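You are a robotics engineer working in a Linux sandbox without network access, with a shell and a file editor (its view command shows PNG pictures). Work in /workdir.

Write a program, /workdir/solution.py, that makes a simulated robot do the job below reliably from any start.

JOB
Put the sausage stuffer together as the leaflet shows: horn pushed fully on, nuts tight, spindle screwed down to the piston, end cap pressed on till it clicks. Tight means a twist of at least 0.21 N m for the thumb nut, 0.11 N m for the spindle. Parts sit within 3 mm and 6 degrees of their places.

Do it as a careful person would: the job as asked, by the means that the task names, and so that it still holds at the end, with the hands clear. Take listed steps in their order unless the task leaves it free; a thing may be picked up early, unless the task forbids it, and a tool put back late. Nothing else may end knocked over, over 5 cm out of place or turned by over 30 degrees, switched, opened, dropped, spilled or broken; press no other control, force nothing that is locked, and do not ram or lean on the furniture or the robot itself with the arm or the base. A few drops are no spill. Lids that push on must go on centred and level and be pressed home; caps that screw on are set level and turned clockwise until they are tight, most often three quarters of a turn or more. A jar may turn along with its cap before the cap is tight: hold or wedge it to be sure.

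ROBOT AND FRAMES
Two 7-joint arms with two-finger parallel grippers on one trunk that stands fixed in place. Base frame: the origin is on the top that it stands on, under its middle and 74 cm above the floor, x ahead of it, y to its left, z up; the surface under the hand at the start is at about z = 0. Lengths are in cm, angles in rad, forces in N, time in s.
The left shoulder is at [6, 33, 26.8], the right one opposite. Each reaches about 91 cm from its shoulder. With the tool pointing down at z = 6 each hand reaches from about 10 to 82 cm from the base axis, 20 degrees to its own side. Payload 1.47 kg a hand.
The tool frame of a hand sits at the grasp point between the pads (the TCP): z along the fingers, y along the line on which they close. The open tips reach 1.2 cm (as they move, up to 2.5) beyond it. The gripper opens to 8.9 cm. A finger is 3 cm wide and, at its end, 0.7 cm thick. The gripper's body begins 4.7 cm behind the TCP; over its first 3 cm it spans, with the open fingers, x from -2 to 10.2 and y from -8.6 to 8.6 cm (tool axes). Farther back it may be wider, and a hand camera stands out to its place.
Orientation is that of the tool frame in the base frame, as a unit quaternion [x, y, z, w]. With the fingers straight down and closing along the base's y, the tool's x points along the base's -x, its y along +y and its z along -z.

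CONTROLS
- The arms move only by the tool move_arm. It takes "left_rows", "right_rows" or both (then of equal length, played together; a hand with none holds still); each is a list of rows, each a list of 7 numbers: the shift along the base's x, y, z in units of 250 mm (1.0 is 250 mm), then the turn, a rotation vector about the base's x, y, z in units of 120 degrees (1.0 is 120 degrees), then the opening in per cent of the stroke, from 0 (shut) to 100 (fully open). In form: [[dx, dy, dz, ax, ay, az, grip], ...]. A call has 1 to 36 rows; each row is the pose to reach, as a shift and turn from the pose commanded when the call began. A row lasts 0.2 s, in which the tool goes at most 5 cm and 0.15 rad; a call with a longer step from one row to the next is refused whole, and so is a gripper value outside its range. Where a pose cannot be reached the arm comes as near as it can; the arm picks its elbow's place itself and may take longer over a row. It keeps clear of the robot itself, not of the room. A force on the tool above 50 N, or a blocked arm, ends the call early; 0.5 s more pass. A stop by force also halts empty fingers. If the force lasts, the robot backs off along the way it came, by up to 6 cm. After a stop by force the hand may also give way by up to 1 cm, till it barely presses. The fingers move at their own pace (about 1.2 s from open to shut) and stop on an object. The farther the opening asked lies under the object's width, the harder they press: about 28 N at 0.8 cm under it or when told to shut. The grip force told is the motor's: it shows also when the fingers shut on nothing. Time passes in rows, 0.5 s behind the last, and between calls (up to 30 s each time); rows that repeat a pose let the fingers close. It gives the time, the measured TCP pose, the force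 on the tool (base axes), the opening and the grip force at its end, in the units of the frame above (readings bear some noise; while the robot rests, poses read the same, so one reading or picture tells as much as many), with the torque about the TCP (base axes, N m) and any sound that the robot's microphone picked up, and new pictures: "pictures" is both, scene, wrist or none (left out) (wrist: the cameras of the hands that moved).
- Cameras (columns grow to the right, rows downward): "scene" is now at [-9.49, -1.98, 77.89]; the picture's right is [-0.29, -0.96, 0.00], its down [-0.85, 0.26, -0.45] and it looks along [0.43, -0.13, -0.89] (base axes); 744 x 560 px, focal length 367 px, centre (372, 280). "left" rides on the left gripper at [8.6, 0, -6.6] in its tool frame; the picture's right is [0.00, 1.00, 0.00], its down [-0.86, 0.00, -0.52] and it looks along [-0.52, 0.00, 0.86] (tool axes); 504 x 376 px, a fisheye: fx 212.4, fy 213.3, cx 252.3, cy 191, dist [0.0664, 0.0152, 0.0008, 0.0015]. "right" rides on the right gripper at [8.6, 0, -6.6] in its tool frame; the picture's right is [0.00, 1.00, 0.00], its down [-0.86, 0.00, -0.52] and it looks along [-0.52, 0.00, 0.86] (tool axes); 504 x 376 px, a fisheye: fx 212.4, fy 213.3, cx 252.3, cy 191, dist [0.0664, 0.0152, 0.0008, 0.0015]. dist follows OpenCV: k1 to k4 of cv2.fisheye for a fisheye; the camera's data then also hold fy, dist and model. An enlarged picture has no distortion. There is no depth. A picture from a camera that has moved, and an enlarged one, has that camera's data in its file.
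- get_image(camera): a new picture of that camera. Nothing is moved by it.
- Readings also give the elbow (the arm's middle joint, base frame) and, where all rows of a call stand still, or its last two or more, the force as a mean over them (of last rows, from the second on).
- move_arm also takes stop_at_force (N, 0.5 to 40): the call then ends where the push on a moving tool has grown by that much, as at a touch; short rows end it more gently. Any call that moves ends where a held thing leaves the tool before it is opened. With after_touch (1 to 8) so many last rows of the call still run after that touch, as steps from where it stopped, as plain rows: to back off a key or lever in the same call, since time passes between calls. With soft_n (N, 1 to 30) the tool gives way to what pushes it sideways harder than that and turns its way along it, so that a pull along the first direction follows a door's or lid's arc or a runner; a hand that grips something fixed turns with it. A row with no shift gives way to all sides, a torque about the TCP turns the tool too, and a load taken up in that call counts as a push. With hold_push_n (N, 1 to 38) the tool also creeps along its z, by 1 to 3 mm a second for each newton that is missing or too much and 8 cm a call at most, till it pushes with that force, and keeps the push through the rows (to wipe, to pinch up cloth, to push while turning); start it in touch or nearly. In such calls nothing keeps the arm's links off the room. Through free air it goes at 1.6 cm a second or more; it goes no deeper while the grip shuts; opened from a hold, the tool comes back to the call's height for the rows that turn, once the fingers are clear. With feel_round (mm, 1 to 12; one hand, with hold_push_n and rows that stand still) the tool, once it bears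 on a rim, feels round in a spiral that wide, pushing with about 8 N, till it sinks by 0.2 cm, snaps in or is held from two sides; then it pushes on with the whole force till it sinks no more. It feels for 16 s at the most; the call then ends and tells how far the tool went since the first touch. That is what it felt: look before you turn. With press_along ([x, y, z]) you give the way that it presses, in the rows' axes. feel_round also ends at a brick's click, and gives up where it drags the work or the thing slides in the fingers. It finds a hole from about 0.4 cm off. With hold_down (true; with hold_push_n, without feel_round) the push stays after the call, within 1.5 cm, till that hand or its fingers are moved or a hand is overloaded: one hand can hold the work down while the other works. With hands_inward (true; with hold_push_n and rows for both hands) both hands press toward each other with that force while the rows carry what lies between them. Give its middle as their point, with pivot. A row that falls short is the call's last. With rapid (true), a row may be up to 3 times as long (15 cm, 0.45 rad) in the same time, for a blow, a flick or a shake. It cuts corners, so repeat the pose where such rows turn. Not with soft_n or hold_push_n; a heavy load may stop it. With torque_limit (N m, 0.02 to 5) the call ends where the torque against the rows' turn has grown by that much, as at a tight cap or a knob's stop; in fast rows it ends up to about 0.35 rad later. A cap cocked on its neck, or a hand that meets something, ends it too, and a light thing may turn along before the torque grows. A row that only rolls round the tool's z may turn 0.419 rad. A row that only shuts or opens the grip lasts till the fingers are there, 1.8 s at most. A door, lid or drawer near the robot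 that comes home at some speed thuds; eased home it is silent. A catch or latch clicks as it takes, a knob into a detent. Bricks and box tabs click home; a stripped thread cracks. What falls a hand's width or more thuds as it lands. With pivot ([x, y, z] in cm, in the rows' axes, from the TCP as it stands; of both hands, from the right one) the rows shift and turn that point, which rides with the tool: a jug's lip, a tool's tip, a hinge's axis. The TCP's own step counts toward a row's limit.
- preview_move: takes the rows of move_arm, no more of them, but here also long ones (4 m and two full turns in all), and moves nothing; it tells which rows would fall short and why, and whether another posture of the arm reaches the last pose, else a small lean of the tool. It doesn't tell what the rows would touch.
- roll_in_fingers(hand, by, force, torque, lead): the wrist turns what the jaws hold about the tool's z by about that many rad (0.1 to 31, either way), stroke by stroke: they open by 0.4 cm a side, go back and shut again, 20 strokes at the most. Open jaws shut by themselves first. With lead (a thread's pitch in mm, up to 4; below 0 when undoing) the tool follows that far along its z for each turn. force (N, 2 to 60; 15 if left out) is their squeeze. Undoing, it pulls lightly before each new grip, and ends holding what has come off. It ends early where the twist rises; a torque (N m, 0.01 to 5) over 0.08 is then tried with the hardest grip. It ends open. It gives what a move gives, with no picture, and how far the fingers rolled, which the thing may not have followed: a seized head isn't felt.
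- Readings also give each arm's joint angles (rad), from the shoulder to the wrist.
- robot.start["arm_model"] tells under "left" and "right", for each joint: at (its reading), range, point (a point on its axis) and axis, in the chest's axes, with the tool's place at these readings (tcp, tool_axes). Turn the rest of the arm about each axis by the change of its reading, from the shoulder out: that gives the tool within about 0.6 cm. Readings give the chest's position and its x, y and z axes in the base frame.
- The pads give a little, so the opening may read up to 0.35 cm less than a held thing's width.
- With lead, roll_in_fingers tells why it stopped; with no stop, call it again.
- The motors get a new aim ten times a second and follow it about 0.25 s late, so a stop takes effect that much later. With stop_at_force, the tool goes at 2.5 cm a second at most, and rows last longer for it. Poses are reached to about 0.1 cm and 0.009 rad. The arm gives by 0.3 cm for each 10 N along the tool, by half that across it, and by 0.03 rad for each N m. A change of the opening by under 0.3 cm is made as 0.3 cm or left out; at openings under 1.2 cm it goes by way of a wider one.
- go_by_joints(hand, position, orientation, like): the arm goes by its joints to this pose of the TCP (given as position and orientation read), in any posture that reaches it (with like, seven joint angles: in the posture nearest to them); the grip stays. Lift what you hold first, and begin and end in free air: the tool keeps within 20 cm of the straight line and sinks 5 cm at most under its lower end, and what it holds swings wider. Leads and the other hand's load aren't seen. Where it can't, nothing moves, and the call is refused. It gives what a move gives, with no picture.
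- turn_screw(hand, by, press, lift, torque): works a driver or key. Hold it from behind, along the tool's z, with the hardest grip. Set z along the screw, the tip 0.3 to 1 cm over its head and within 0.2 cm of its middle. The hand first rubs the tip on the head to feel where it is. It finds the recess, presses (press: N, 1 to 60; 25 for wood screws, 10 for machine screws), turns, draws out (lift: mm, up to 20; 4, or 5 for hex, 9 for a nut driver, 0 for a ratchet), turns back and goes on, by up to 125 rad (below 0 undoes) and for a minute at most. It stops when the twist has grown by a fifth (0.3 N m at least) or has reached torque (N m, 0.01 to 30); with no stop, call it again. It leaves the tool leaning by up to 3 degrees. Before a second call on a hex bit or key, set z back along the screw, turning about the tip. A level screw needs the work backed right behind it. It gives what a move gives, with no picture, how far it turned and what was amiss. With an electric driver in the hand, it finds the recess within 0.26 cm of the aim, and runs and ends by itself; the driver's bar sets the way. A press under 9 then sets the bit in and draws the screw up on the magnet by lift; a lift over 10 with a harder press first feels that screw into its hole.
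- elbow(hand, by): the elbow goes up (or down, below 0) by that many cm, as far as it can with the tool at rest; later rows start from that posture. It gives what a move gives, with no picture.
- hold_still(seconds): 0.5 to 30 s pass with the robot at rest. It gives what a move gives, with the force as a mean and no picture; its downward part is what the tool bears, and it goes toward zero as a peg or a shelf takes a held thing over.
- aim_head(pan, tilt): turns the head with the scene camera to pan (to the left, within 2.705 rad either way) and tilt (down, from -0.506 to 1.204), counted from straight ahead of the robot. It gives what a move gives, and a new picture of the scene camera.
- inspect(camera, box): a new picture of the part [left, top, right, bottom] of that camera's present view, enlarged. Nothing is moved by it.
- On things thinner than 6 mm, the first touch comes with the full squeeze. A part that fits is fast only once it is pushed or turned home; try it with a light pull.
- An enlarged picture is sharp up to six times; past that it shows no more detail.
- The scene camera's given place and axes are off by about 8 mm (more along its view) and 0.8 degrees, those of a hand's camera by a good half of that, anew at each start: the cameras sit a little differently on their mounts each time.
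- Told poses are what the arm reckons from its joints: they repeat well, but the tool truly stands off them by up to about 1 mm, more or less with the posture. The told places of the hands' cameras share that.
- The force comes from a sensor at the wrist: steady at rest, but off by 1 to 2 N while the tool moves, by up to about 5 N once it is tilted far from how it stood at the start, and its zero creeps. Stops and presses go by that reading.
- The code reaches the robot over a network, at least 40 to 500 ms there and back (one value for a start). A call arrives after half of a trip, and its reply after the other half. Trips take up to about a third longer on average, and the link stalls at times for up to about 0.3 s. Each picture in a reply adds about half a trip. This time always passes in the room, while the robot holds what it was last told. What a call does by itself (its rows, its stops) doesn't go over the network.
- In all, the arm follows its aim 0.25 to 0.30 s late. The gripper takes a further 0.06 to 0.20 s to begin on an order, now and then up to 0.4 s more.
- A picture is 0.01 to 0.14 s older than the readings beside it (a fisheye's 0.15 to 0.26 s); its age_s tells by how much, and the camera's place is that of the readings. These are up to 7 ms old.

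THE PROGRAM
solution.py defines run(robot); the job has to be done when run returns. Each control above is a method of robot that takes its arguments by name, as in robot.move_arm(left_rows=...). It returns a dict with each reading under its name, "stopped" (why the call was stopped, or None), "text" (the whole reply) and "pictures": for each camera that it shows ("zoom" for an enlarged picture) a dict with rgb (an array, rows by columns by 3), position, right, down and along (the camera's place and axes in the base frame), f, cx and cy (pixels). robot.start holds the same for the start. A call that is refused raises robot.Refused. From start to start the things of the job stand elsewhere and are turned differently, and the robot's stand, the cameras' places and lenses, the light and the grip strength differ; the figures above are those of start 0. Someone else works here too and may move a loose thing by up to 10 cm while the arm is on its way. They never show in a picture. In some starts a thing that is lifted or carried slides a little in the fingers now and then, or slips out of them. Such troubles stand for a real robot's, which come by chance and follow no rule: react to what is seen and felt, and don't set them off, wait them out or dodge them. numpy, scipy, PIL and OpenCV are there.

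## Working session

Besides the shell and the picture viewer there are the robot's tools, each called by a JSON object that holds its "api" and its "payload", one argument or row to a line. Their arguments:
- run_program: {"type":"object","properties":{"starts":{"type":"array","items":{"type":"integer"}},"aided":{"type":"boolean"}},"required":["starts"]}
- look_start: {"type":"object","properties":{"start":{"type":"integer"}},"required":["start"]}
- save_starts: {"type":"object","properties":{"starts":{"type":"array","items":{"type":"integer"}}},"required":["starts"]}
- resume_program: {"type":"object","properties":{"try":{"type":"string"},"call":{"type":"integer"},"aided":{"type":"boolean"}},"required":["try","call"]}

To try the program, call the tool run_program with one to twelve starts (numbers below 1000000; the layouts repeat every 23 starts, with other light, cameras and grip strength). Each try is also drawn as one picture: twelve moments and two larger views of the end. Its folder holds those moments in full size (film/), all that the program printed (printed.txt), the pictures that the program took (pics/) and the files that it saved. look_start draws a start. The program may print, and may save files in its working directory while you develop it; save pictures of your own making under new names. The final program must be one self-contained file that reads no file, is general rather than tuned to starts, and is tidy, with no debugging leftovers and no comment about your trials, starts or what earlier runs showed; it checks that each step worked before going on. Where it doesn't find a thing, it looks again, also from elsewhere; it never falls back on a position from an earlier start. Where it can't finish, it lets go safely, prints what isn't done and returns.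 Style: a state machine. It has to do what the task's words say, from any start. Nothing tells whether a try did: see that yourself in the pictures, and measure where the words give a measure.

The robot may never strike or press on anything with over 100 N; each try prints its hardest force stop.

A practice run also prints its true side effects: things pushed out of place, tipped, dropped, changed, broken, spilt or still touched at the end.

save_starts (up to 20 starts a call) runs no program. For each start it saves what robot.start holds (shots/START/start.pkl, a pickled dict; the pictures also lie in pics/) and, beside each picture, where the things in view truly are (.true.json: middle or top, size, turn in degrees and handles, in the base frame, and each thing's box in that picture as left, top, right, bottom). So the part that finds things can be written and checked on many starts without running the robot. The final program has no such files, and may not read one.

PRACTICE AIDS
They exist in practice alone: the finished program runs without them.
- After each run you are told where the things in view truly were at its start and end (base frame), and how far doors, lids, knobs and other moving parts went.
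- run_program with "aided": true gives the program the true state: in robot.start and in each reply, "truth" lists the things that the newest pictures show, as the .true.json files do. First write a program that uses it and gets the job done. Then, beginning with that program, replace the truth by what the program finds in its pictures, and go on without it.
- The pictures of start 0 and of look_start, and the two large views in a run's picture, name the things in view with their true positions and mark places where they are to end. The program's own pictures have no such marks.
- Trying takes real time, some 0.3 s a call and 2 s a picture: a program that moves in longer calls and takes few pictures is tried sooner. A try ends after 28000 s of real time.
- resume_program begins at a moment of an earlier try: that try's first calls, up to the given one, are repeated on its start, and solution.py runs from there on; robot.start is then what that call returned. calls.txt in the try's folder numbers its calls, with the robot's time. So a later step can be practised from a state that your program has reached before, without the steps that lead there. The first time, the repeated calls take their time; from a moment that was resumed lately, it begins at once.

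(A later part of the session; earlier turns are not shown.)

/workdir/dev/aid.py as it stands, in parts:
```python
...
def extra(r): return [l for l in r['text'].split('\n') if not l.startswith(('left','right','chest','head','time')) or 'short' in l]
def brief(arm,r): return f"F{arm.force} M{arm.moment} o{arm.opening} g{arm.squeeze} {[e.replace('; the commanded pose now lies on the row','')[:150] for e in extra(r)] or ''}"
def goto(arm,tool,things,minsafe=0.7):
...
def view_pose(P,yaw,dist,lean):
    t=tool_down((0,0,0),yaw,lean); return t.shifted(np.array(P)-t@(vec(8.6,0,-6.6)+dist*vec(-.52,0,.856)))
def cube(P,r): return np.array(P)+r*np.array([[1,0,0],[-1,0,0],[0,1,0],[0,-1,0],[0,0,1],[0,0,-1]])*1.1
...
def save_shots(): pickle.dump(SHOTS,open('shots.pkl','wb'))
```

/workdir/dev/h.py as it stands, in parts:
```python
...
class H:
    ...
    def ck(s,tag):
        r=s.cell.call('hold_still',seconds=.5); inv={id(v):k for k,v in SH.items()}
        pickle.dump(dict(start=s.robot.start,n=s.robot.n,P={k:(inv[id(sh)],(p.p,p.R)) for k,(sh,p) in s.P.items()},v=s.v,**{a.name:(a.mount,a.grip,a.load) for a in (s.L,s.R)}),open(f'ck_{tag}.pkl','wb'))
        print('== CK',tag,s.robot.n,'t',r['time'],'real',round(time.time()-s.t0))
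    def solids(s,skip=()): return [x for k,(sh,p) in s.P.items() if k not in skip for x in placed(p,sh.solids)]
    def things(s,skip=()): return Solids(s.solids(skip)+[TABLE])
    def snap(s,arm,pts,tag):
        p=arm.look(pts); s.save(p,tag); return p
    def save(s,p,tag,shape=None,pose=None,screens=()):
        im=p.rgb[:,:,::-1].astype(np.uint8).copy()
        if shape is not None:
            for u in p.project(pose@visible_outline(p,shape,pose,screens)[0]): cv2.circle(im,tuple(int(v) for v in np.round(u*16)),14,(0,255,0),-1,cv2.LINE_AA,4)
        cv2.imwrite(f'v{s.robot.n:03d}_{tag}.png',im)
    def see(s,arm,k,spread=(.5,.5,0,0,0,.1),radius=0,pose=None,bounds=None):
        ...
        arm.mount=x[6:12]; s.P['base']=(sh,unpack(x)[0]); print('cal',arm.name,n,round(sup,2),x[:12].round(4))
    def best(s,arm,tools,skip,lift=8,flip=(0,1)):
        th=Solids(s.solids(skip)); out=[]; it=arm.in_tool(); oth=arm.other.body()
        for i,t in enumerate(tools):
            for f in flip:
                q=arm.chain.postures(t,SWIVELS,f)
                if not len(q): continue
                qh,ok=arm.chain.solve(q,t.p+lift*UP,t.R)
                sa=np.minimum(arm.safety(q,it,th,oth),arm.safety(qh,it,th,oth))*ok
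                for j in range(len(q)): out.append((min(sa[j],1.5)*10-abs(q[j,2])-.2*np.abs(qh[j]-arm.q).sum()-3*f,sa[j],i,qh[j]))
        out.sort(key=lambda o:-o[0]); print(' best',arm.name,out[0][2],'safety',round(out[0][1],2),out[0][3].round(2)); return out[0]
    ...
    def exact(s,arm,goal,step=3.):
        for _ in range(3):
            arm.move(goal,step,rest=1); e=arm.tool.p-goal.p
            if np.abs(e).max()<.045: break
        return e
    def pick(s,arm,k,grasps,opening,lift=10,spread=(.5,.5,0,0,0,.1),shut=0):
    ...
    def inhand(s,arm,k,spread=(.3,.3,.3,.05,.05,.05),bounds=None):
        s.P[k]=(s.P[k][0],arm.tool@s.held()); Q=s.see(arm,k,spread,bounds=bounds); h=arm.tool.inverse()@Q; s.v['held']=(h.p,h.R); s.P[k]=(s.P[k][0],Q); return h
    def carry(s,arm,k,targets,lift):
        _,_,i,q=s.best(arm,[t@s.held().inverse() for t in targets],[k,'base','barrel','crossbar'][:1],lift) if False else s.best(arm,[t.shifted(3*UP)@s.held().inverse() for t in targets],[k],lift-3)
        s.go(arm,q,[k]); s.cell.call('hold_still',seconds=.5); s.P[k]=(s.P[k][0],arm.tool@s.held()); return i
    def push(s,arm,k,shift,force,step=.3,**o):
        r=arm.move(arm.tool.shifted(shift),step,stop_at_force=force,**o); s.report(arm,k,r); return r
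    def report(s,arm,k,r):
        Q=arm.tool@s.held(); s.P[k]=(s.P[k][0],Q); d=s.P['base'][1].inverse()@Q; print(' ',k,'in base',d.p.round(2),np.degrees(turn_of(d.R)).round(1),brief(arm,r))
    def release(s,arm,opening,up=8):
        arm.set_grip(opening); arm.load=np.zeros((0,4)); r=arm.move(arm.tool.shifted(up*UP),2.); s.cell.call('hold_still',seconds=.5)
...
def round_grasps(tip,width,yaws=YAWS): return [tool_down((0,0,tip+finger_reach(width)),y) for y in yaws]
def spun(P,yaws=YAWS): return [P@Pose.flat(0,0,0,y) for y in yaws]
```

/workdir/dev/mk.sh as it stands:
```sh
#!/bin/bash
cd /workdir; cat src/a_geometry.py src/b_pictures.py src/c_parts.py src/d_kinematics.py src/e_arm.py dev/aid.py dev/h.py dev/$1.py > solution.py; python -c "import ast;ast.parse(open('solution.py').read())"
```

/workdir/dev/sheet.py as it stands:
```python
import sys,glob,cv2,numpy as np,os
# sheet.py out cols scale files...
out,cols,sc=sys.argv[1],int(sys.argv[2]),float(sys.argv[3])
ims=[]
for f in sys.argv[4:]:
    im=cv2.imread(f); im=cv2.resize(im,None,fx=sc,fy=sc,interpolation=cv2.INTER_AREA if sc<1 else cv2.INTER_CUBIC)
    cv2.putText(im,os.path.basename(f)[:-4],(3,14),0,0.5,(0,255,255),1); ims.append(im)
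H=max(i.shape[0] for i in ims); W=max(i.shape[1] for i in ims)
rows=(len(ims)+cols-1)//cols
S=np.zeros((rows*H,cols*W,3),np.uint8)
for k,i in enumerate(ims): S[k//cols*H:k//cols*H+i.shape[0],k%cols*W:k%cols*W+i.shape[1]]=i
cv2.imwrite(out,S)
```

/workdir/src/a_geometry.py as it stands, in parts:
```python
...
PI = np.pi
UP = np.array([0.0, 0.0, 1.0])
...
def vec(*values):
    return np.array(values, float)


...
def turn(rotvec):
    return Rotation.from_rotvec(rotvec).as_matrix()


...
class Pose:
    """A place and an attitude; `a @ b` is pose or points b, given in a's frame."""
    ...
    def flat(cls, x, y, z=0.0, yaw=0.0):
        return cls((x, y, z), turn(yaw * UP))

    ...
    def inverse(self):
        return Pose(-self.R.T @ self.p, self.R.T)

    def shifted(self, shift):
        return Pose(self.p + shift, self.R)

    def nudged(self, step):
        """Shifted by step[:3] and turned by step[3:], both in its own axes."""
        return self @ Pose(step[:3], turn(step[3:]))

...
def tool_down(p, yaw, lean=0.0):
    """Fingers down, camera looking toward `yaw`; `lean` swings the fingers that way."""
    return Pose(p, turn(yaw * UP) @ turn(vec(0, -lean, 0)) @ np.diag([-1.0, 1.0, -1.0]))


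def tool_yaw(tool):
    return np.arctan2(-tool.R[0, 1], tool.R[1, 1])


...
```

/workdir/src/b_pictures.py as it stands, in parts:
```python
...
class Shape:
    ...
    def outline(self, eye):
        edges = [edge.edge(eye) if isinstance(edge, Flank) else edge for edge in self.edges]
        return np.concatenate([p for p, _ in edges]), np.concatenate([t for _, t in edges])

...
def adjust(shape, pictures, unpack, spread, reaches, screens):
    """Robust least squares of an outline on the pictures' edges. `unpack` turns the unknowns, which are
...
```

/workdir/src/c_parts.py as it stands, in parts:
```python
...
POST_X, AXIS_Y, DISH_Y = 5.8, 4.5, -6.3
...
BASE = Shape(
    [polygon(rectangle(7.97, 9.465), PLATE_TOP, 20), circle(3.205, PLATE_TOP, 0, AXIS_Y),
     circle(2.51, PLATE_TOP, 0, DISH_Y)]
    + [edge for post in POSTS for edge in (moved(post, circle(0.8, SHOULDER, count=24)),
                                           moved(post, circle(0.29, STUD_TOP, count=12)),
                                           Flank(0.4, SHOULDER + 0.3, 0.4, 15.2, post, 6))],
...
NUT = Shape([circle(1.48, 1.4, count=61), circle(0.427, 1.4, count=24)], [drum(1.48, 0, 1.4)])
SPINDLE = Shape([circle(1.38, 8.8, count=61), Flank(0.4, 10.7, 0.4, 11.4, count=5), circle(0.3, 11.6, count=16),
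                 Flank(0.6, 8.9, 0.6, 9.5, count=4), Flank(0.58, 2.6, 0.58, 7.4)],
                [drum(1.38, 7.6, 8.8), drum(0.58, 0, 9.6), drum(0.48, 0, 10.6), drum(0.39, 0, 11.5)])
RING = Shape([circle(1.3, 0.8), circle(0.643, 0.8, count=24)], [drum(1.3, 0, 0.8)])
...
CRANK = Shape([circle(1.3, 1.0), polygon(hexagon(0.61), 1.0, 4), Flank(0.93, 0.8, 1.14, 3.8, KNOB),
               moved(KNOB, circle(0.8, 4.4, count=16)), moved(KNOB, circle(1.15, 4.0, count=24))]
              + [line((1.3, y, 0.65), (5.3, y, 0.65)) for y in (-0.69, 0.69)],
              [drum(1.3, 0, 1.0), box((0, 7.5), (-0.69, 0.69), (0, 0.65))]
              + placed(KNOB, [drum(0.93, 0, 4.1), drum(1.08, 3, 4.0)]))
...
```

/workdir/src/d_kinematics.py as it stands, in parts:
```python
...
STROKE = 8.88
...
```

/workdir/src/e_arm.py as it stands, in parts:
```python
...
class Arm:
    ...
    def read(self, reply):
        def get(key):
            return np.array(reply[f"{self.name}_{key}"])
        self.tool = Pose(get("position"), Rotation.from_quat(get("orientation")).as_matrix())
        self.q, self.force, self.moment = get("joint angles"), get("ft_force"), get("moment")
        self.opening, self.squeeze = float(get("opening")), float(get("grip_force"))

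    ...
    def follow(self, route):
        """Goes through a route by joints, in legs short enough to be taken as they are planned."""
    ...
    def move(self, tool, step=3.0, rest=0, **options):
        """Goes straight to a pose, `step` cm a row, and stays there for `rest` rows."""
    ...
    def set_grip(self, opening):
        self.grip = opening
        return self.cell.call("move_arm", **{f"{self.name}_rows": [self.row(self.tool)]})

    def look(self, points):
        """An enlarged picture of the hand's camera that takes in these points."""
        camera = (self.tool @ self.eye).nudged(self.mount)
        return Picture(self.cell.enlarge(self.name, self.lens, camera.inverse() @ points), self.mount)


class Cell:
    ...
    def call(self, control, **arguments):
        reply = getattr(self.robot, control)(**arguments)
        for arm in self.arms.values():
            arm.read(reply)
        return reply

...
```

{"api": "resume_program", "payload": {
  "try": "013_start4",
  "call": 210,
  "aided": true
}}

```text
start 4: the program ran to its end; ended at 460 s after 40 calls; force stops 0; side effects: none; picture: runs/015_start4/film.png
truly, at the start (base frame, cm): stuffer base middle [29.3, 4.2, 7.9], turned -93.0 degrees; drip dish middle [39.4, -23.7, 1.1], turned 152.0 degrees; stuffer barrel middle [27.7, -15.0, 5.0], turned -8.0 degrees; stuffing horn middle [34.4, 27.5, 2.7], turned -79.0 degrees; piston middle [17.9, -11.7, 2.1], turned -125.0 degrees; crossbar middle [36.3, -41.8, 0.6], turned -88.0 degrees; spacer ring middle [44.4, 37.6, 0.4], turned 20.0 degrees; crank middle [49.8, 28.9, 2.2], turned -176.0 degrees; thumb nut middle [20.6, -27.3, 0.7], turned 122.0 degrees; thumb nut middle [41.6, -9.2, 0.7], turned 101.0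 degrees; spindle middle [35.6, 21.1, 6.6], turned -79.0 degrees; end cap middle [15.7, 29.2, 0.9], turned 4.0 degrees; leaflet middle [57.7, -7.5, 13.3], turned -94.0 degrees; parts rest middle [34.9, 24.5, 1.6], turned -79.0 degrees
truly, at the end (base frame, cm): stuffer base middle [29.3, 4.2, 7.9], turned -93.0 degrees; drip dish middle [23.0, 4.6, 2.1], turned -160.0 degrees; stuffer barrel middle [32.2, 4.0, 6.0], turned -92.0 degrees; stuffing horn middle [25.7, 4.3, 5.2], turned -92.0 degrees; piston middle [33.9, 4.1, 9.9], turned -123.0 degrees; crossbar middle [33.8, 4.0, 13.6], turned -93.0 degrees; spacer ring middle [44.4, 37.6, 0.4], turned 20.0 degrees; crank middle [49.8, 28.9, 2.2], turned -176.0 degrees; thumb nut middle [20.6, -27.3, 0.7], turned 122.0 degrees; thumb nut middle [33.5, -1.8, 14.9], turned 101.0 degrees; spindle middle [35.6, 21.1, 6.6], turned -79.0 degrees; end cap middle [15.7, 29.2, 0.9], turned 4.0 degrees; leaflet middle [57.7, -7.5, 13.3], turned -94.0 degrees; parts rest middle [34.9, 24.5, 1.6], turned -79.0 degrees
  nut2 in base [ 5.8   4.41 15.02] [  -0.2   -0.  -149.8] F[-0.7 -0.4  0.3] M[ 0.   -0.06  0.02] o3.01 g28.2 ["stopped in row 7 (right hand): the force on the tool changed by as much as was asked's line, as far along as the tool got"]
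tool [33.53 -1.8  17.66] nut [33.42058508 -1.75420418 14.93042213]
 see nut2 sup 0.67 d [-0.025  0.126  0.121] [0. 0. 0.]
  nut at [33.32 -1.83 15.05] tool [33.53 -1.79 17.66] q7 -2.765 [[20.6, -27.3, 0.7], [33.5, -1.8, 15.7]]
roll 12.6 {'torque': 0.3} 42.6 None F[ 0.   0.1 -0.1] M[-0.01  0.01  0.01] o4.48 g0.0 ['fingers rolled: 12.601', 'strokes: 5']
 see nut2 sup 0.08 d [-0.021 -0.047  0.009] [0. 0. 0.]
  nut at [33.37 -1.83 15.06] tool [33.53 -1.83 17.37] q7 0.354 [[20.6, -27.3, 0.7], [33.5, -1.8, 15.4]]
== CK threaded 222 t 329.3 real 67
grip yaw -155 F in tool [-0.1  1.8 -0.2] [33.48 -1.86 17.36] 3.01
grip yaw -65 F in tool [-0.   2.5 -0. ] [33.52 -1.78 17.36] 3.01
grip yaw 25 F in tool [-0.  -1.7 -0.4] [33.46 -1.84 17.34] 3.01
roll 31 {'torque': 0.3} 66.7 None F[-0.1 -0.1  0.1] M[ 0.02 -0.01  0.01] o4.48 g0.0 ['fingers rolled: 21.118', 'strokes: 7']
 see nut2 sup 0.06 d [-0.04   0.023  0.058] [0. 0. 0.]
  nut at [33.37 -1.88 15.12] tool [33.51 -1.82 16.97] q7 2.616 [[20.6, -27.3, 0.7], [33.5, -1.8, 15.0]]
roll 10 {'torque': 0.3} 35.0 the twist at the wrist rose to the torque asked for F[-0.3  0.1  0.4] M[ 0.   -0.05  0.01] o4.52 g0.0 ['fingers rolled: 4.276', 'strokes: 4', 'stopped: the twist at the wrist rose to the torque asked for']
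 see nut2 sup 0.10 d [-0.028 -0.065  0.039] [0. 0. 0.]
  nut at [33.44 -1.87 15.16] tool [33.39 -1.81 16.8 ] q7 0.833 [[20.6, -27.3, 0.7], [33.5, -1.8, 14.9]]
== CK nut1 246 t 460.1 real 224
```

```bash
cd /workdir
python - <<'E'
s=open('/workdir/dev/h.py').read()
s=s.replace("    def best(s,","""    def spin_cal(s,arm,z=22):
        sh,B=s.P['base']; pics=[]; c=B@vec(0,4.5,z); az=np.arctan2(*(c-arm.chain.foot)[1::-1]); arm.set_grip(STROKE)
        goto(arm,tool_down(c,az+PI+2.3),s.things()); scrs=[]
        for j in range(4):
            if j: q=arm.q.copy(); q[6]-=np.sign(q0)*1.53; arm.follow([arm.q,q])
            else: q0=arm.q[6]
            s.cell.call('hold_still',seconds=.5); pics.append(arm.look(B@sh.outline(vec(0,0,50))[0]*1.0)); print('  ',arm.q.round(3),arm.tool.p); scrs.append(arm.tool)
        def unpack(x): return B.nudged(x[:6]),[p.told.nudged(x[6:12]) for p in pics]
        x,sup=adjust(sh,pics,unpack,[1,1,0,.003,.003,.05,.5,.5,.7,.007,.007,.007],(20,14,8,5,3,2.5,2.5),s.solids(['base']))
        old=arm.eye.nudged(arm.mount); arm.mount=x[6:12]; print('spin cal',arm.name,round(sup,2),x[:12].round(4),'tcp shift',arm.eye.nudged(arm.mount)@(old.inverse()@vec(0,0,2)))
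        for p in pics: p.camera=p.told.nudged(arm.mount); s.robot.n+=0; s.save(p,f'cal{id(p)%1000}',sh,unpack(x)[0],s.solids(['base']))
    def best(s,""")
open('/workdir/dev/h.py','w').write(s)
E
cat > dev/e12.py <<'E'
def run(robot):
    h=H(robot,'/workdir/runs/015_start4/ck_nut1.pkl'); L,R=h.L,h.R
    try:
        B=h.P['base'][1]=Pose.flat(29.308,4.183,0,-1.6236) if False else None
    except Exception: pass
    try:
        B=Pose.flat(29.308,4.183,0,-1.6236); h.P['base']=(BASE,B); h.P['nut2']=(NUT,B@Pose((5.8,4.5,14.2)))
        h.release(R,4.5,6); h.spin_cal(R); goto(R,tool_down((36,-34,38),PI),h.things()); h.spin_cal(L); h.ck('cal2')
        h.pick(L,'spindle',round_grasps(7.3,2.8),4.8,lift=7,spread=(.5,.5,0,0,0,0))
        hd=h.inhand(L,'spindle',(.3,.3,.1,.03,.03,0)); print('held',hd.p,hd.R[:,2]); h.snap(L,L.tool@hd@cube((0,0,1),1.5),'tip')
        T=spun(B@Pose((0,AXIS_Y,14.2))); i=h.carry(L,'spindle',T,4)
        hd=h.inhand(L,'spindle',(.3,.3,.1,.03,.03,0)); X=h.see(L,'crossbar',(.2,.2,.05,0,0,.02)); print('bar',X.p)
        T=Pose(X@vec(0,0,1.2),T[i].R); print(h.exact(L,T.shifted(.3*UP)@hd.inverse())); h.ck('spready')
        h.push(L,'spindle',-1.8*UP,10,step=.2,soft_n=1.5); h.snap(L,cube(T.p,1.5),'in'); h.ck('spin')
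    finally: save_shots()
E
sed -i '3,5d' dev/e12.py; dev/mk.sh e12
```

```text
(no output)
```

{"api": "resume_program", "payload": {
  "try": "015_start4",
  "call": 246,
  "aided": true
}}

```text
start 4: the program ran to its end; ended at 532 s after 55 calls; force stops 0; side effects: st spindle is still touched; picture: runs/016_start4/film.png
truly, at the start (base frame, cm): stuffer base middle [29.3, 4.2, 7.9], turned -93.0 degrees; drip dish middle [39.4, -23.7, 1.1], turned 152.0 degrees; stuffer barrel middle [27.7, -15.0, 5.0], turned -8.0 degrees; stuffing horn middle [34.4, 27.5, 2.7], turned -79.0 degrees; piston middle [17.9, -11.7, 2.1], turned -125.0 degrees; crossbar middle [36.3, -41.8, 0.6], turned -88.0 degrees; spacer ring middle [44.4, 37.6, 0.4], turned 20.0 degrees; crank middle [49.8, 28.9, 2.2], turned -176.0 degrees; thumb nut middle [20.6, -27.3, 0.7], turned 122.0 degrees; thumb nut middle [41.6, -9.2, 0.7], turned 101.0 degrees; spindle middle [35.6, 21.1, 6.6], turned -79.0 degrees; end cap middle [15.7, 29.2, 0.9], turned 4.0 degrees; leaflet middle [57.7, -7.5, 13.3], turned -94.0 degrees; parts rest middle [34.9, 24.5, 1.6], turned -79.0 degrees
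truly, at the end (base frame, cm): stuffer base middle [29.3, 4.2, 7.9], turned -93.0 degrees; drip dish middle [23.0, 4.6, 2.1], turned -160.0 degrees; stuffer barrel middle [32.2, 4.0, 6.0], turned -92.0 degrees; stuffing horn middle [25.7, 4.3, 5.2], turned -92.0 degrees; piston middle [33.9, 4.1, 9.9], turned -123.0 degrees; crossbar middle [33.8, 4.0, 13.6], turned -93.0 degrees; spacer ring middle [44.4, 37.6, 0.4], turned 20.0 degrees; crank middle [49.8, 28.9, 2.2], turned -176.0 degrees; thumb nut middle [20.6, -27.3, 0.7], turned 122.0 degrees; thumb nut middle [33.6, -1.8, 14.9], turned 101.0 degrees; spindle middle [33.8, 4.0, 19.0], turned -93.0 degrees; end cap middle [15.7, 29.2, 0.9], turned 4.0 degrees; leaflet middle [57.7, -7.5, 13.3], turned -94.0 degrees; parts rest middle [34.9, 24.5, 1.6], turned -79.0 degrees
   [ 0.749 -0.012  0.176  2.079  0.     1.079 -2.302] [33.86  3.9  21.98]
   [ 0.721 -0.012  0.202  2.079  0.005  1.079 -0.777] [33.87  3.9  21.96]
   [ 0.695 -0.012  0.225  2.079  0.009  1.079  0.747] [33.87  3.86 21.94]
   [ 0.67  -0.016  0.248  2.084  0.01   1.073  2.272] [33.89  3.81 21.91]
spin cal right 0.76 [-0.0229  0.0105  0.      0.001  -0.0006 -0.0005  0.3118  0.0004  0.2089
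  0.0012  0.0023  0.0006] tcp shift [-0.0461205  -0.02680487  1.99037404]
   [ 0.792 -0.215  0.014  2.293  0.003  1.063  2.295] [33.79  3.97 21.97]
   [ 0.806 -0.213  0.     2.29   0.002  1.065  0.766] [33.84  3.97 22.01]
   [ 0.852 -0.213 -0.044  2.29  -0.009  1.066 -0.754] [33.82  3.95 22.05]
   [ 0.895 -0.213 -0.084  2.29  -0.019  1.065 -2.276] [33.87  3.96 22.02]
spin cal left 0.81 [-0.0045 -0.0611  0.      0.0002  0.0002  0.0022 -0.1561 -0.0517 -0.814
  0.0057  0.003   0.002 ] tcp shift [-0.02642453 -0.00931748  1.99336072]
== CK cal2 279 t 505.9 real 28
 best left 4 safety 4.29 [ 0.38 -0.46  0.    2.64 -0.    0.96 -2.04]
 route 2 1.45
 see spindle sup 0.56 d [ 0.053 -0.073  0.   ] [0. 0. 0.]
 down [-0.08 -0.    0.03] F[-0.1 -0.2  0.3] M[ 0.02 -0.03  0.01] o4.81 g0.2 
 shut F[-0.2  0.   0.2] M[ 0.03 -0.01  0.  ] o2.75 g27.1 
 lifted F[ 0.1  0.  -1.4] M[0.   0.01 0.  ] o2.75 g28.2 
 see spindle sup 0.78 d [ 0.041 -0.14   0.03 ] [-0.48 -0.35  0.  ]
held [ 0.12290799 -0.0270969   9.79961604] [-0.01103162  0.00298445 -0.9999347 ]
 best left 0 safety 6.47 [ 0.81 -0.26  0.    2.16 -0.01  1.24 -1.85]
 route 2 1.56
 see spindle sup 0.72 d [-0.164  0.294 -0.011] [ 2.2   1.08 -0.  ]
 see crossbar sup 0.83 d [-0.026 -0.026 -0.081] [ 0.    0.   -0.16]
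bar [33.73238322  3.96459121 12.97946154]
[-0.04144317 -0.0330445  -0.02588673]
== CK spready 298 t 527.9 real 44
  spindle in base [ 0.02  4.36 13.18] [-0.   0.1 -0. ] F[-0.4 -0.2  0.4] M[ 0.01  0.03 -0.02] o2.75 g28.0 ["stopped in row 10 (left hand): the force on the tool changed by as much as was asked's line, as far along as the tool got"]
== CK spin 301 t 531.9 real 50
```

```bash
cd /workdir; head -14 runs/016_start4/printed.txt | cut -c1-220;  python dev/sheet.py pics/s.png 5 0.75 runs/016_start4/v*.png
```

```text
   [ 0.749 -0.012  0.176  2.079  0.     1.079 -2.302] [33.86  3.9  21.98]
   [ 0.721 -0.012  0.202  2.079  0.005  1.079 -0.777] [33.87  3.9  21.96]
   [ 0.695 -0.012  0.225  2.079  0.009  1.079  0.747] [33.87  3.86 21.94]
   [ 0.67  -0.016  0.248  2.084  0.01   1.073  2.272] [33.89  3.81 21.91]
spin cal right 0.76 [-0.0229  0.0105  0.      0.001  -0.0006 -0.0005  0.3118  0.0004  0.2089
  0.0012  0.0023  0.0006] tcp shift [-0.0461205  -0.02680487  1.99037404]
   [ 0.792 -0.215  0.014  2.293  0.003  1.063  2.295] [33.79  3.97 21.97]
   [ 0.806 -0.213  0.     2.29   0.002  1.065  0.766] [33.84  3.97 22.01]
   [ 0.852 -0.213 -0.044  2.29  -0.009  1.066 -0.754] [33.82  3.95 22.05]
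   [ 0.895 -0.213 -0.084  2.29  -0.019  1.065 -2.276] [33.87  3.96 22.02]
spin cal left 0.81 [-0.0045 -0.0611  0.      0.0002  0.0002  0.0022 -0.1561 -0.0517 -0.814
  0.0057  0.003   0.002 ] tcp shift [-0.02642453 -0.00931748  1.99336072]
== CK cal2 279 t 505.9 real 28
 best left 4 safety 4.29 [ 0.38 -0.46  0.    2.64 -0.    0.96 -2.04]
```

View /workdir/pics/s.png

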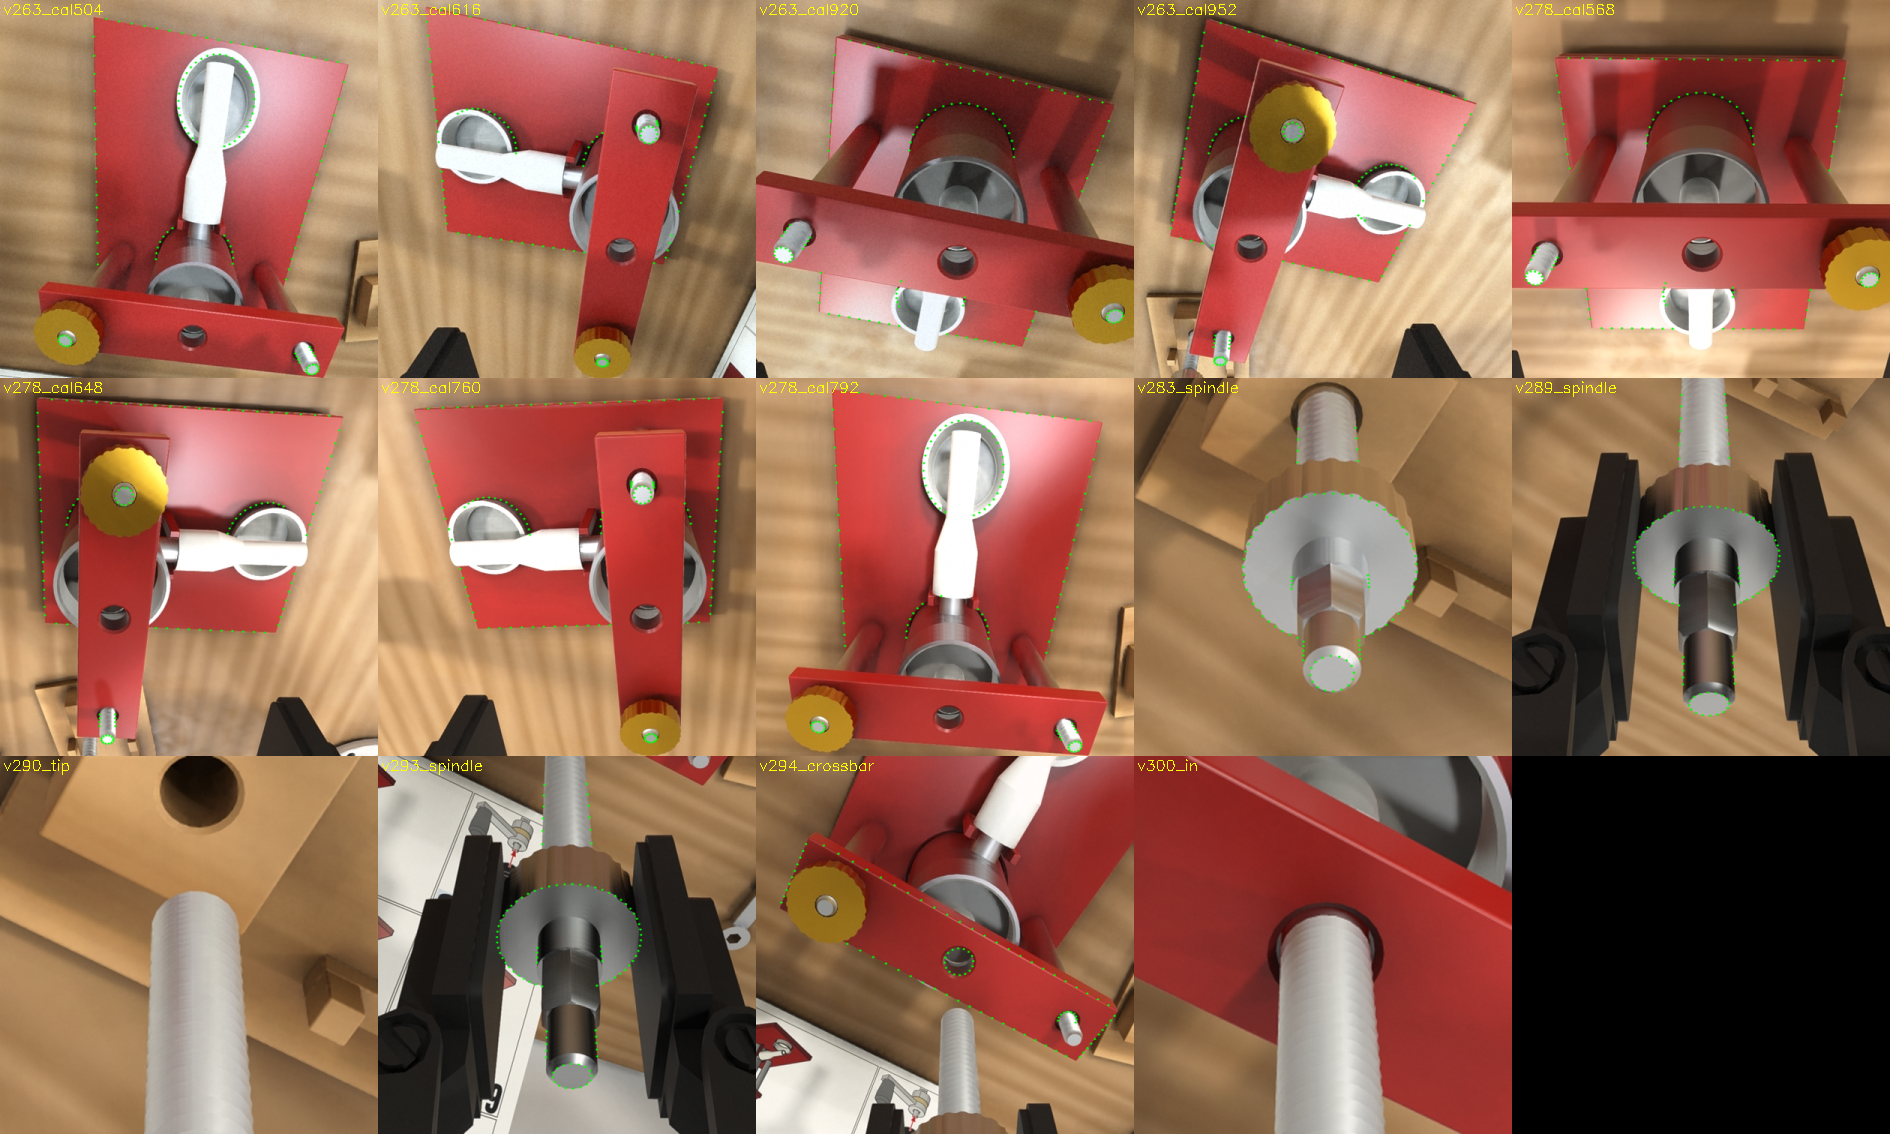

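```bash
cd /workdir; cat > dev/e13.py <<'E'
def run(robot):
    h=H(robot,'/workdir/runs/016_start4/ck_spin.pkl'); L,R=h.L,h.R
    B=h.P['base'][1]
    def tr(n): return [(t['centre'],t['yaw'],t['tilt']) for t in h.robot.get_image(camera='scene')['truth'] if n in t['name']]
    try:
        c=L.tool.p.copy(); print(c, np.degrees(L.tool.R[:2,2])); h.exact(L,tool_down(vec(33.76,3.97,c[2]),tool_yaw(L.tool)))
        for _ in range(3):
            r=h.cell.call('roll_in_fingers',hand='left',by=31,lead=3,torque=.16); print('roll',r['time'],r['stopped'],brief(L,r),L.tool.p,tr('spindle'),tr('piston')); L.grip=L.opening
            if r['stopped']: break
        h.release(L,4.8,5); h.P['spindle']=(SPINDLE,B@Pose((0,4.5,12))); S=h.see(L,'spindle',(.3,.3,.3,0,0,0)); h.P['spindle']=(SPINDLE,S); print('spindle',S.p); h.ck('spindle')
        h.pick(L,'ring',round_grasps(.2,2.6),4.6,spread=(.5,.5,0,0,0,0))
        T=spun(S@Pose((0,0,11.6))); i=h.carry(L,'ring',T,4)
        hd=h.inhand(L,'ring',(.3,.3,.1,.02,.05,0)); print('held',hd.p); S=h.see(L,'spindle',(.2,.2,.03,0,0,0)); h.P['spindle']=(SPINDLE,S)
        T=Pose(S@vec(0,0,11.6),T[i].R); print(h.exact(L,T.shifted(-.5*UP)@hd.inverse())); h.ck('ringready')
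        h.push(L,'ring',-2.8*UP,10,step=.2,soft_n=1.5); h.snap(L,L.tool@cube((0,0,2),2.5),'in'); print(tr('ring')); h.ck('ringon')
    finally: save_shots()
E
dev/mk.sh e13
```

```text
(no output)
```

{"api": "resume_program", "payload": {
  "try": "016_start4",
  "call": 301,
  "aided": true
}}

```text
start 4: the program ran to its end; ended at 735 s after 41 calls; force stops 0; side effects: st spacer is still touched; picture: runs/017_start4/film.png
truly, at the start (base frame, cm): stuffer base middle [29.3, 4.2, 7.9], turned -93.0 degrees; drip dish middle [39.4, -23.7, 1.1], turned 152.0 degrees; stuffer barrel middle [27.7, -15.0, 5.0], turned -8.0 degrees; stuffing horn middle [34.4, 27.5, 2.7], turned -79.0 degrees; piston middle [17.9, -11.7, 2.1], turned -125.0 degrees; crossbar middle [36.3, -41.8, 0.6], turned -88.0 degrees; spacer ring middle [44.4, 37.6, 0.4], turned 20.0 degrees; crank middle [49.8, 28.9, 2.2], turned -176.0 degrees; thumb nut middle [20.6, -27.3, 0.7], turned 122.0 degrees; thumb nut middle [41.6, -9.2, 0.7], turned 101.0 degrees; spindle middle [35.6, 21.1, 6.6], turned -79.0 degrees; end cap middle [15.7, 29.2, 0.9], turned 4.0 degrees; leaflet middle [57.7, -7.5, 13.3], turned -94.0 degrees; parts rest middle [34.9, 24.5, 1.6], turned -79.0 degrees
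truly, at the end (base frame, cm): stuffer base middle [29.3, 4.2, 7.9], turned -93.0 degrees; drip dish middle [23.1, 4.6, 2.1], turned -160.0 degrees; stuffer barrel middle [32.2, 4.0, 6.0], turned -92.0 degrees; stuffing horn middle [25.7, 4.3, 5.2], turned -92.0 degrees; piston middle [33.9, 4.1, 9.9], turned -123.0 degrees; crossbar middle [33.8, 4.0, 13.6], turned -93.0 degrees; spacer ring middle [33.9, 3.9, 21.3], turned -33.0 degrees; crank middle [49.8, 28.9, 2.2], turned -176.0 degrees; thumb nut middle [20.6, -27.3, 0.7], turned 122.0 degrees; thumb nut middle [33.6, -1.8, 14.9], turned 101.0 degrees; spindle middle [33.8, 4.0, 18.0], turned -86.0 degrees; end cap middle [15.7, 29.2, 0.9], turned 4.0 degrees; leaflet middle [57.7, -7.5, 13.3], turned -94.0 degrees; parts rest middle [34.9, 24.5, 1.6], turned -79.0 degrees
[33.74  3.92 23.  ] [-1.78081724 -0.4323795 ]
roll 598.7 None F[ 0.3 -0.1 -0.2] M[0.01 0.02 0.01] o4.16 g0.1 ['fingers rolled: 16.581', 'strokes: 6'] [33.71  3.97 22.47] [([33.8, 4.0, 18.5], 34.0, 0)] [([33.9, 4.1, 9.9], -123.0, 0)]
roll 661.9 None F[ 0.2 -0.3  0. ] M[0.05 0.02 0.  ] o4.16 g0.1 ['fingers rolled: 15.708', 'strokes: 6'] [33.76  3.98 22.01] [([33.8, 4.0, 18.1], -147.0, 0)] [([33.9, 4.1, 9.9], -123.0, 0)]
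roll 698.6 the twist at the wrist rose to the torque asked for F[ 0.2 -0.6 -0.2] M[0.09 0.03 0.  ] o4.16 g0.1 ['fingers rolled: 5.044', 'strokes: 4', 'stopped: the twist at the wrist rose to the torque asked for'] [33.79  3.99 21.83] [([33.8, 4.0, 18.0], -86.0, 0)] [([33.9, 4.1, 9.9], -123.0, 0)]
 see spindle sup 0.63 d [ 0.083 -0.052  0.252] [0. 0. 0.]
spindle [33.74541484  3.86515314 12.25154214]
== CK spindle 318 t 703.9 real 213
 best left 4 safety 5.64 [-0.12 -0.12  0.    2.49 -0.    0.77 -0.82]
 route 4 1.33
 see ring sup 0.97 d [-0.017 -0.068  0.   ] [0. 0. 0.]
 down [ 0.01  0.01 -0.01] F[ 0.3 -0.4 -0.3] M[0.06 0.03 0.01] o4.55 g0.0 
 shut F[ 0.4 -0.2 -0.1] M[0.04 0.03 0.  ] o2.59 g28.1 
 lifted F[ 0.2 -0.4 -0.5] M[0.06 0.02 0.  ] o2.59 g28.3 
 best left 2 safety 4.36 [ 0.81 -0.26  0.    2.09  0.    1.31 -0.81]
 route 2 1.76
 see ring sup 0.85 d [ 0.012 -0.001 -0.021] [ 0.17 -0.17 -0.  ]
held [-0.01192936  0.03035158  2.70083003]
 see spindle sup 0.57 d [-0.    -0.014 -0.011] [0. 0. 0.]
[-0.03226244  0.04074314  0.01823764]
== CK ringready 338 t 730.0 real 232
  ring in base [ 0.06  4.44 20.89] [ 0.2  0.2 59.6] F[-1.2  1.3  5.7] M[0.12 0.13 0.  ] o2.59 g27.9 
[([33.9, 3.9, 21.3], -33.0, 0)]
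== CK ringon 342 t 735.1 real 240
```

```bash
cd /workdir
cat > dev/e14.py <<'E'
def run(robot):
    h=H(robot,'/workdir/runs/017_start4/ck_spindle.pkl'); L,R=h.L,h.R
    B=h.P['base'][1]
    def tr(n): return [(t['centre'],t['yaw'],t['foot_top_z']) for t in h.robot.get_image(camera='scene')['truth'] if n in t['name']]
    goto(R,view_pose(B@vec(0,4.5,12),.5,24,.9),h.things(),.3); h.cell.call('hold_still',seconds=.5); h.snap(R,cube(B@vec(0,4.5,12),2),'gap'); goto(R,tool_down((36,-34,38),PI),h.things())
    L.move(L.tool.shifted(-5*UP),1.); L.set_grip(0); print(L.q, brief(L,h.cell.call('hold_still',seconds=.5)))
    for d in [.1,.1,.1]+[-.06]*14:
        r=L.move(Pose(L.tool.p,turn(d*UP)@L.tool.R),rest=1); print(round(np.degrees(tool_yaw(L.tool)),1),L.moment[2],L.force[2],extra(r),end=' | ')
        if abs(L.moment[2])>.3: break
    print(tr('spindle'),tr('piston'),tr('base'))
E
dev/mk.sh e14
```

```text
(no output)
```

{"api": "resume_program", "payload": {
  "try": "017_start4",
  "call": 318,
  "aided": true
}}

```text
start 4: the program ran to its end; ended at 724 s after 21 calls; force stops 0; side effects: st spindle is still touched; picture: runs/018_start4/film.png
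truly, at the start (base frame, cm): stuffer base middle [29.3, 4.2, 7.9], turned -93.0 degrees; drip dish middle [39.4, -23.7, 1.1], turned 152.0 degrees; stuffer barrel middle [27.7, -15.0, 5.0], turned -8.0 degrees; stuffing horn middle [34.4, 27.5, 2.7], turned -79.0 degrees; piston middle [17.9, -11.7, 2.1], turned -125.0 degrees; crossbar middle [36.3, -41.8, 0.6], turned -88.0 degrees; spacer ring middle [44.4, 37.6, 0.4], turned 20.0 degrees; crank middle [49.8, 28.9, 2.2], turned -176.0 degrees; thumb nut middle [20.6, -27.3, 0.7], turned 122.0 degrees; thumb nut middle [41.6, -9.2, 0.7], turned 101.0 degrees; spindle middle [35.6, 21.1, 6.6], turned -79.0 degrees; end cap middle [15.7, 29.2, 0.9], turned 4.0 degrees; leaflet middle [57.7, -7.5, 13.3], turned -94.0 degrees; parts rest middle [34.9, 24.5, 1.6], turned -79.0 degrees
truly, at the end (base frame, cm): stuffer base middle [29.3, 4.2, 7.9], turned -93.0 degrees; drip dish middle [23.1, 4.6, 2.1], turned -160.0 degrees; stuffer barrel middle [32.2, 4.0, 6.0], turned -92.0 degrees; stuffing horn middle [25.7, 4.3, 5.2], turned -92.0 degrees; piston middle [33.9, 4.1, 9.9], turned -123.0 degrees; crossbar middle [33.8, 4.0, 13.6], turned -93.0 degrees; spacer ring middle [44.4, 37.6, 0.4], turned 20.0 degrees; crank middle [49.8, 28.9, 2.2], turned -176.0 degrees; thumb nut middle [20.6, -27.3, 0.7], turned 122.0 degrees; thumb nut middle [33.6, -1.8, 14.9], turned 101.0 degrees; spindle middle [33.8, 4.0, 18.0], turned -93.0 degrees; end cap middle [15.7, 29.2, 0.9], turned 4.0 degrees; parts rest middle [34.9, 24.5, 1.6], turned -79.0 degrees; leaflet middle [57.7, -7.5, 13.3], turned -94.0 degrees
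no route 0.09631699961662439
[ 0.52  -0.225  0.267  2.3    0.077  1.056 -0.911] F[ 1.4 -0.6  0.1] M[0.07 0.01 0.03] o2.75 g28.0 
90.6 -0.14 0.2 [] | 96.3 -0.09 0.2 [] | 102.2 -0.04 0.0 [] | 98.9 0.08 -0.2 [] | 95.7 0.09 0.2 [] | 92.1 0.11 0.0 [] | 88.7 0.16 0.1 [] | 85.4 0.17 -0.1 [] | 82.1 0.19 0.1 [] | 78.6 0.18 0.1 [] | 75.5 0.3 0.1 [] | 72.2 0.4 0.2 [] | [([33.8, 4.0, 18.0], -93.0, [12.2, 23.8])] [([33.9, 4.1, 9.9], -123.0, [7.8, 12.0])] [([29.3, 4.2, 7.9], -93.0, [0.0, 15.8])]
```

```bash
cd /workdir; python dev/sheet.py pics/s.png 4 0.8 runs/018_start4/v*.png runs/017_start4/v*.png
```

```text
(no output)
```

View /workdir/pics/s.png

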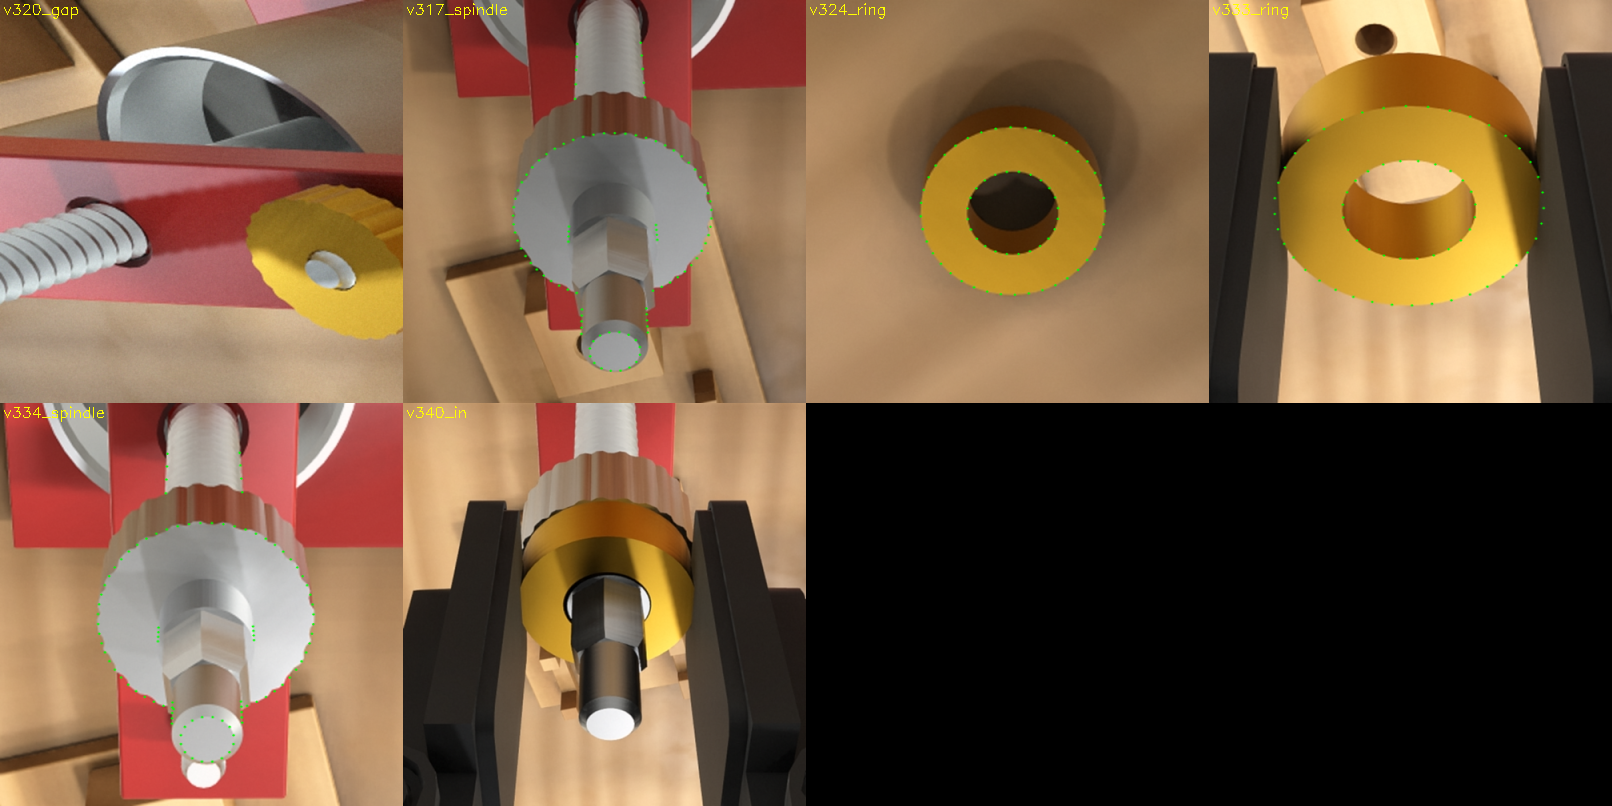

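```bash
cd /workdir
cat > dev/e15.py <<'E'
def run(robot):
    h=H(robot,'/workdir/runs/017_start4/ck_ringon.pkl'); L,R=h.L,h.R
    B=h.P['base'][1]
    def tr(n): return [(t['centre'],t['yaw'],t['foot_top_z']) for t in h.robot.get_image(camera='scene')['truth'] if n in t['name']]
    try:
        h.release(L,4.4,6); S=Pose.flat(*h.P['spindle'][1].p,np.radians(-86)); h.P['spindle']=(SPINDLE,S); h.P['ring']=(RING,S@Pose((0,0,8.8)))
        h.pick(L,'crank',round_grasps(.2,2.6,[0,PI]),4.6)
        T=S@Pose((0,0,11.6)); h.carry(L,'crank',[T],4)
        hd=h.inhand(L,'crank',(.3,.3,.1,.02,.05,.05)); print('held',hd.p); S=h.see(L,'spindle',(.2,.2,.03,0,0,0)); h.P['spindle']=(SPINDLE,S)
        T=S@Pose((0,0,11.6)); print(h.exact(L,T.shifted(.2*UP)@hd.inverse())); h.ck('crankready')
        h.push(L,'crank',-2.6*UP,10,step=.2,soft_n=1.5); h.snap(L,L.tool@cube((0,0,2),2.5),'in'); print(tr('crank')); h.release(L,4.4,6); h.P['crank']=(CRANK,S@Pose((0,0,9.6))); h.see(L,'crank',(.2,.2,.2,.03,.03,.1))
        goto(L,tool_down((25,52,42),PI),h.things()); h.ck('crankon')
        h.pick(R,'cap',round_grasps(.3,2.2),4.2,spread=(.5,.5,0,0,0,0))
        T=spun(S@Pose((0,0,11.6))); i=h.carry(R,'cap',T,4)
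        hd=h.inhand(R,'cap',(.3,.3,.1,.02,.05,0)); print('held',hd.p); C=h.see(R,'crank',(.2,.2,.03,0,0,.05)); 
        T=Pose(C@vec(0,0,2),T[i].R); print(h.exact(R,T.shifted(.3*UP)@hd.inverse())); h.ck('capready')
        for k in range(14):
            r=R.move(R.tool.shifted(-.2*UP),.2,rest=1,soft_n=2); h.report(R,'cap',r)
            if np.linalg.norm(R.force)>30: break
        h.snap(R,R.tool@cube((0,0,2),2.5),'in'); print(tr('cap'))
    finally: save_shots()
E
dev/mk.sh e15
```

```text
(no output)
```

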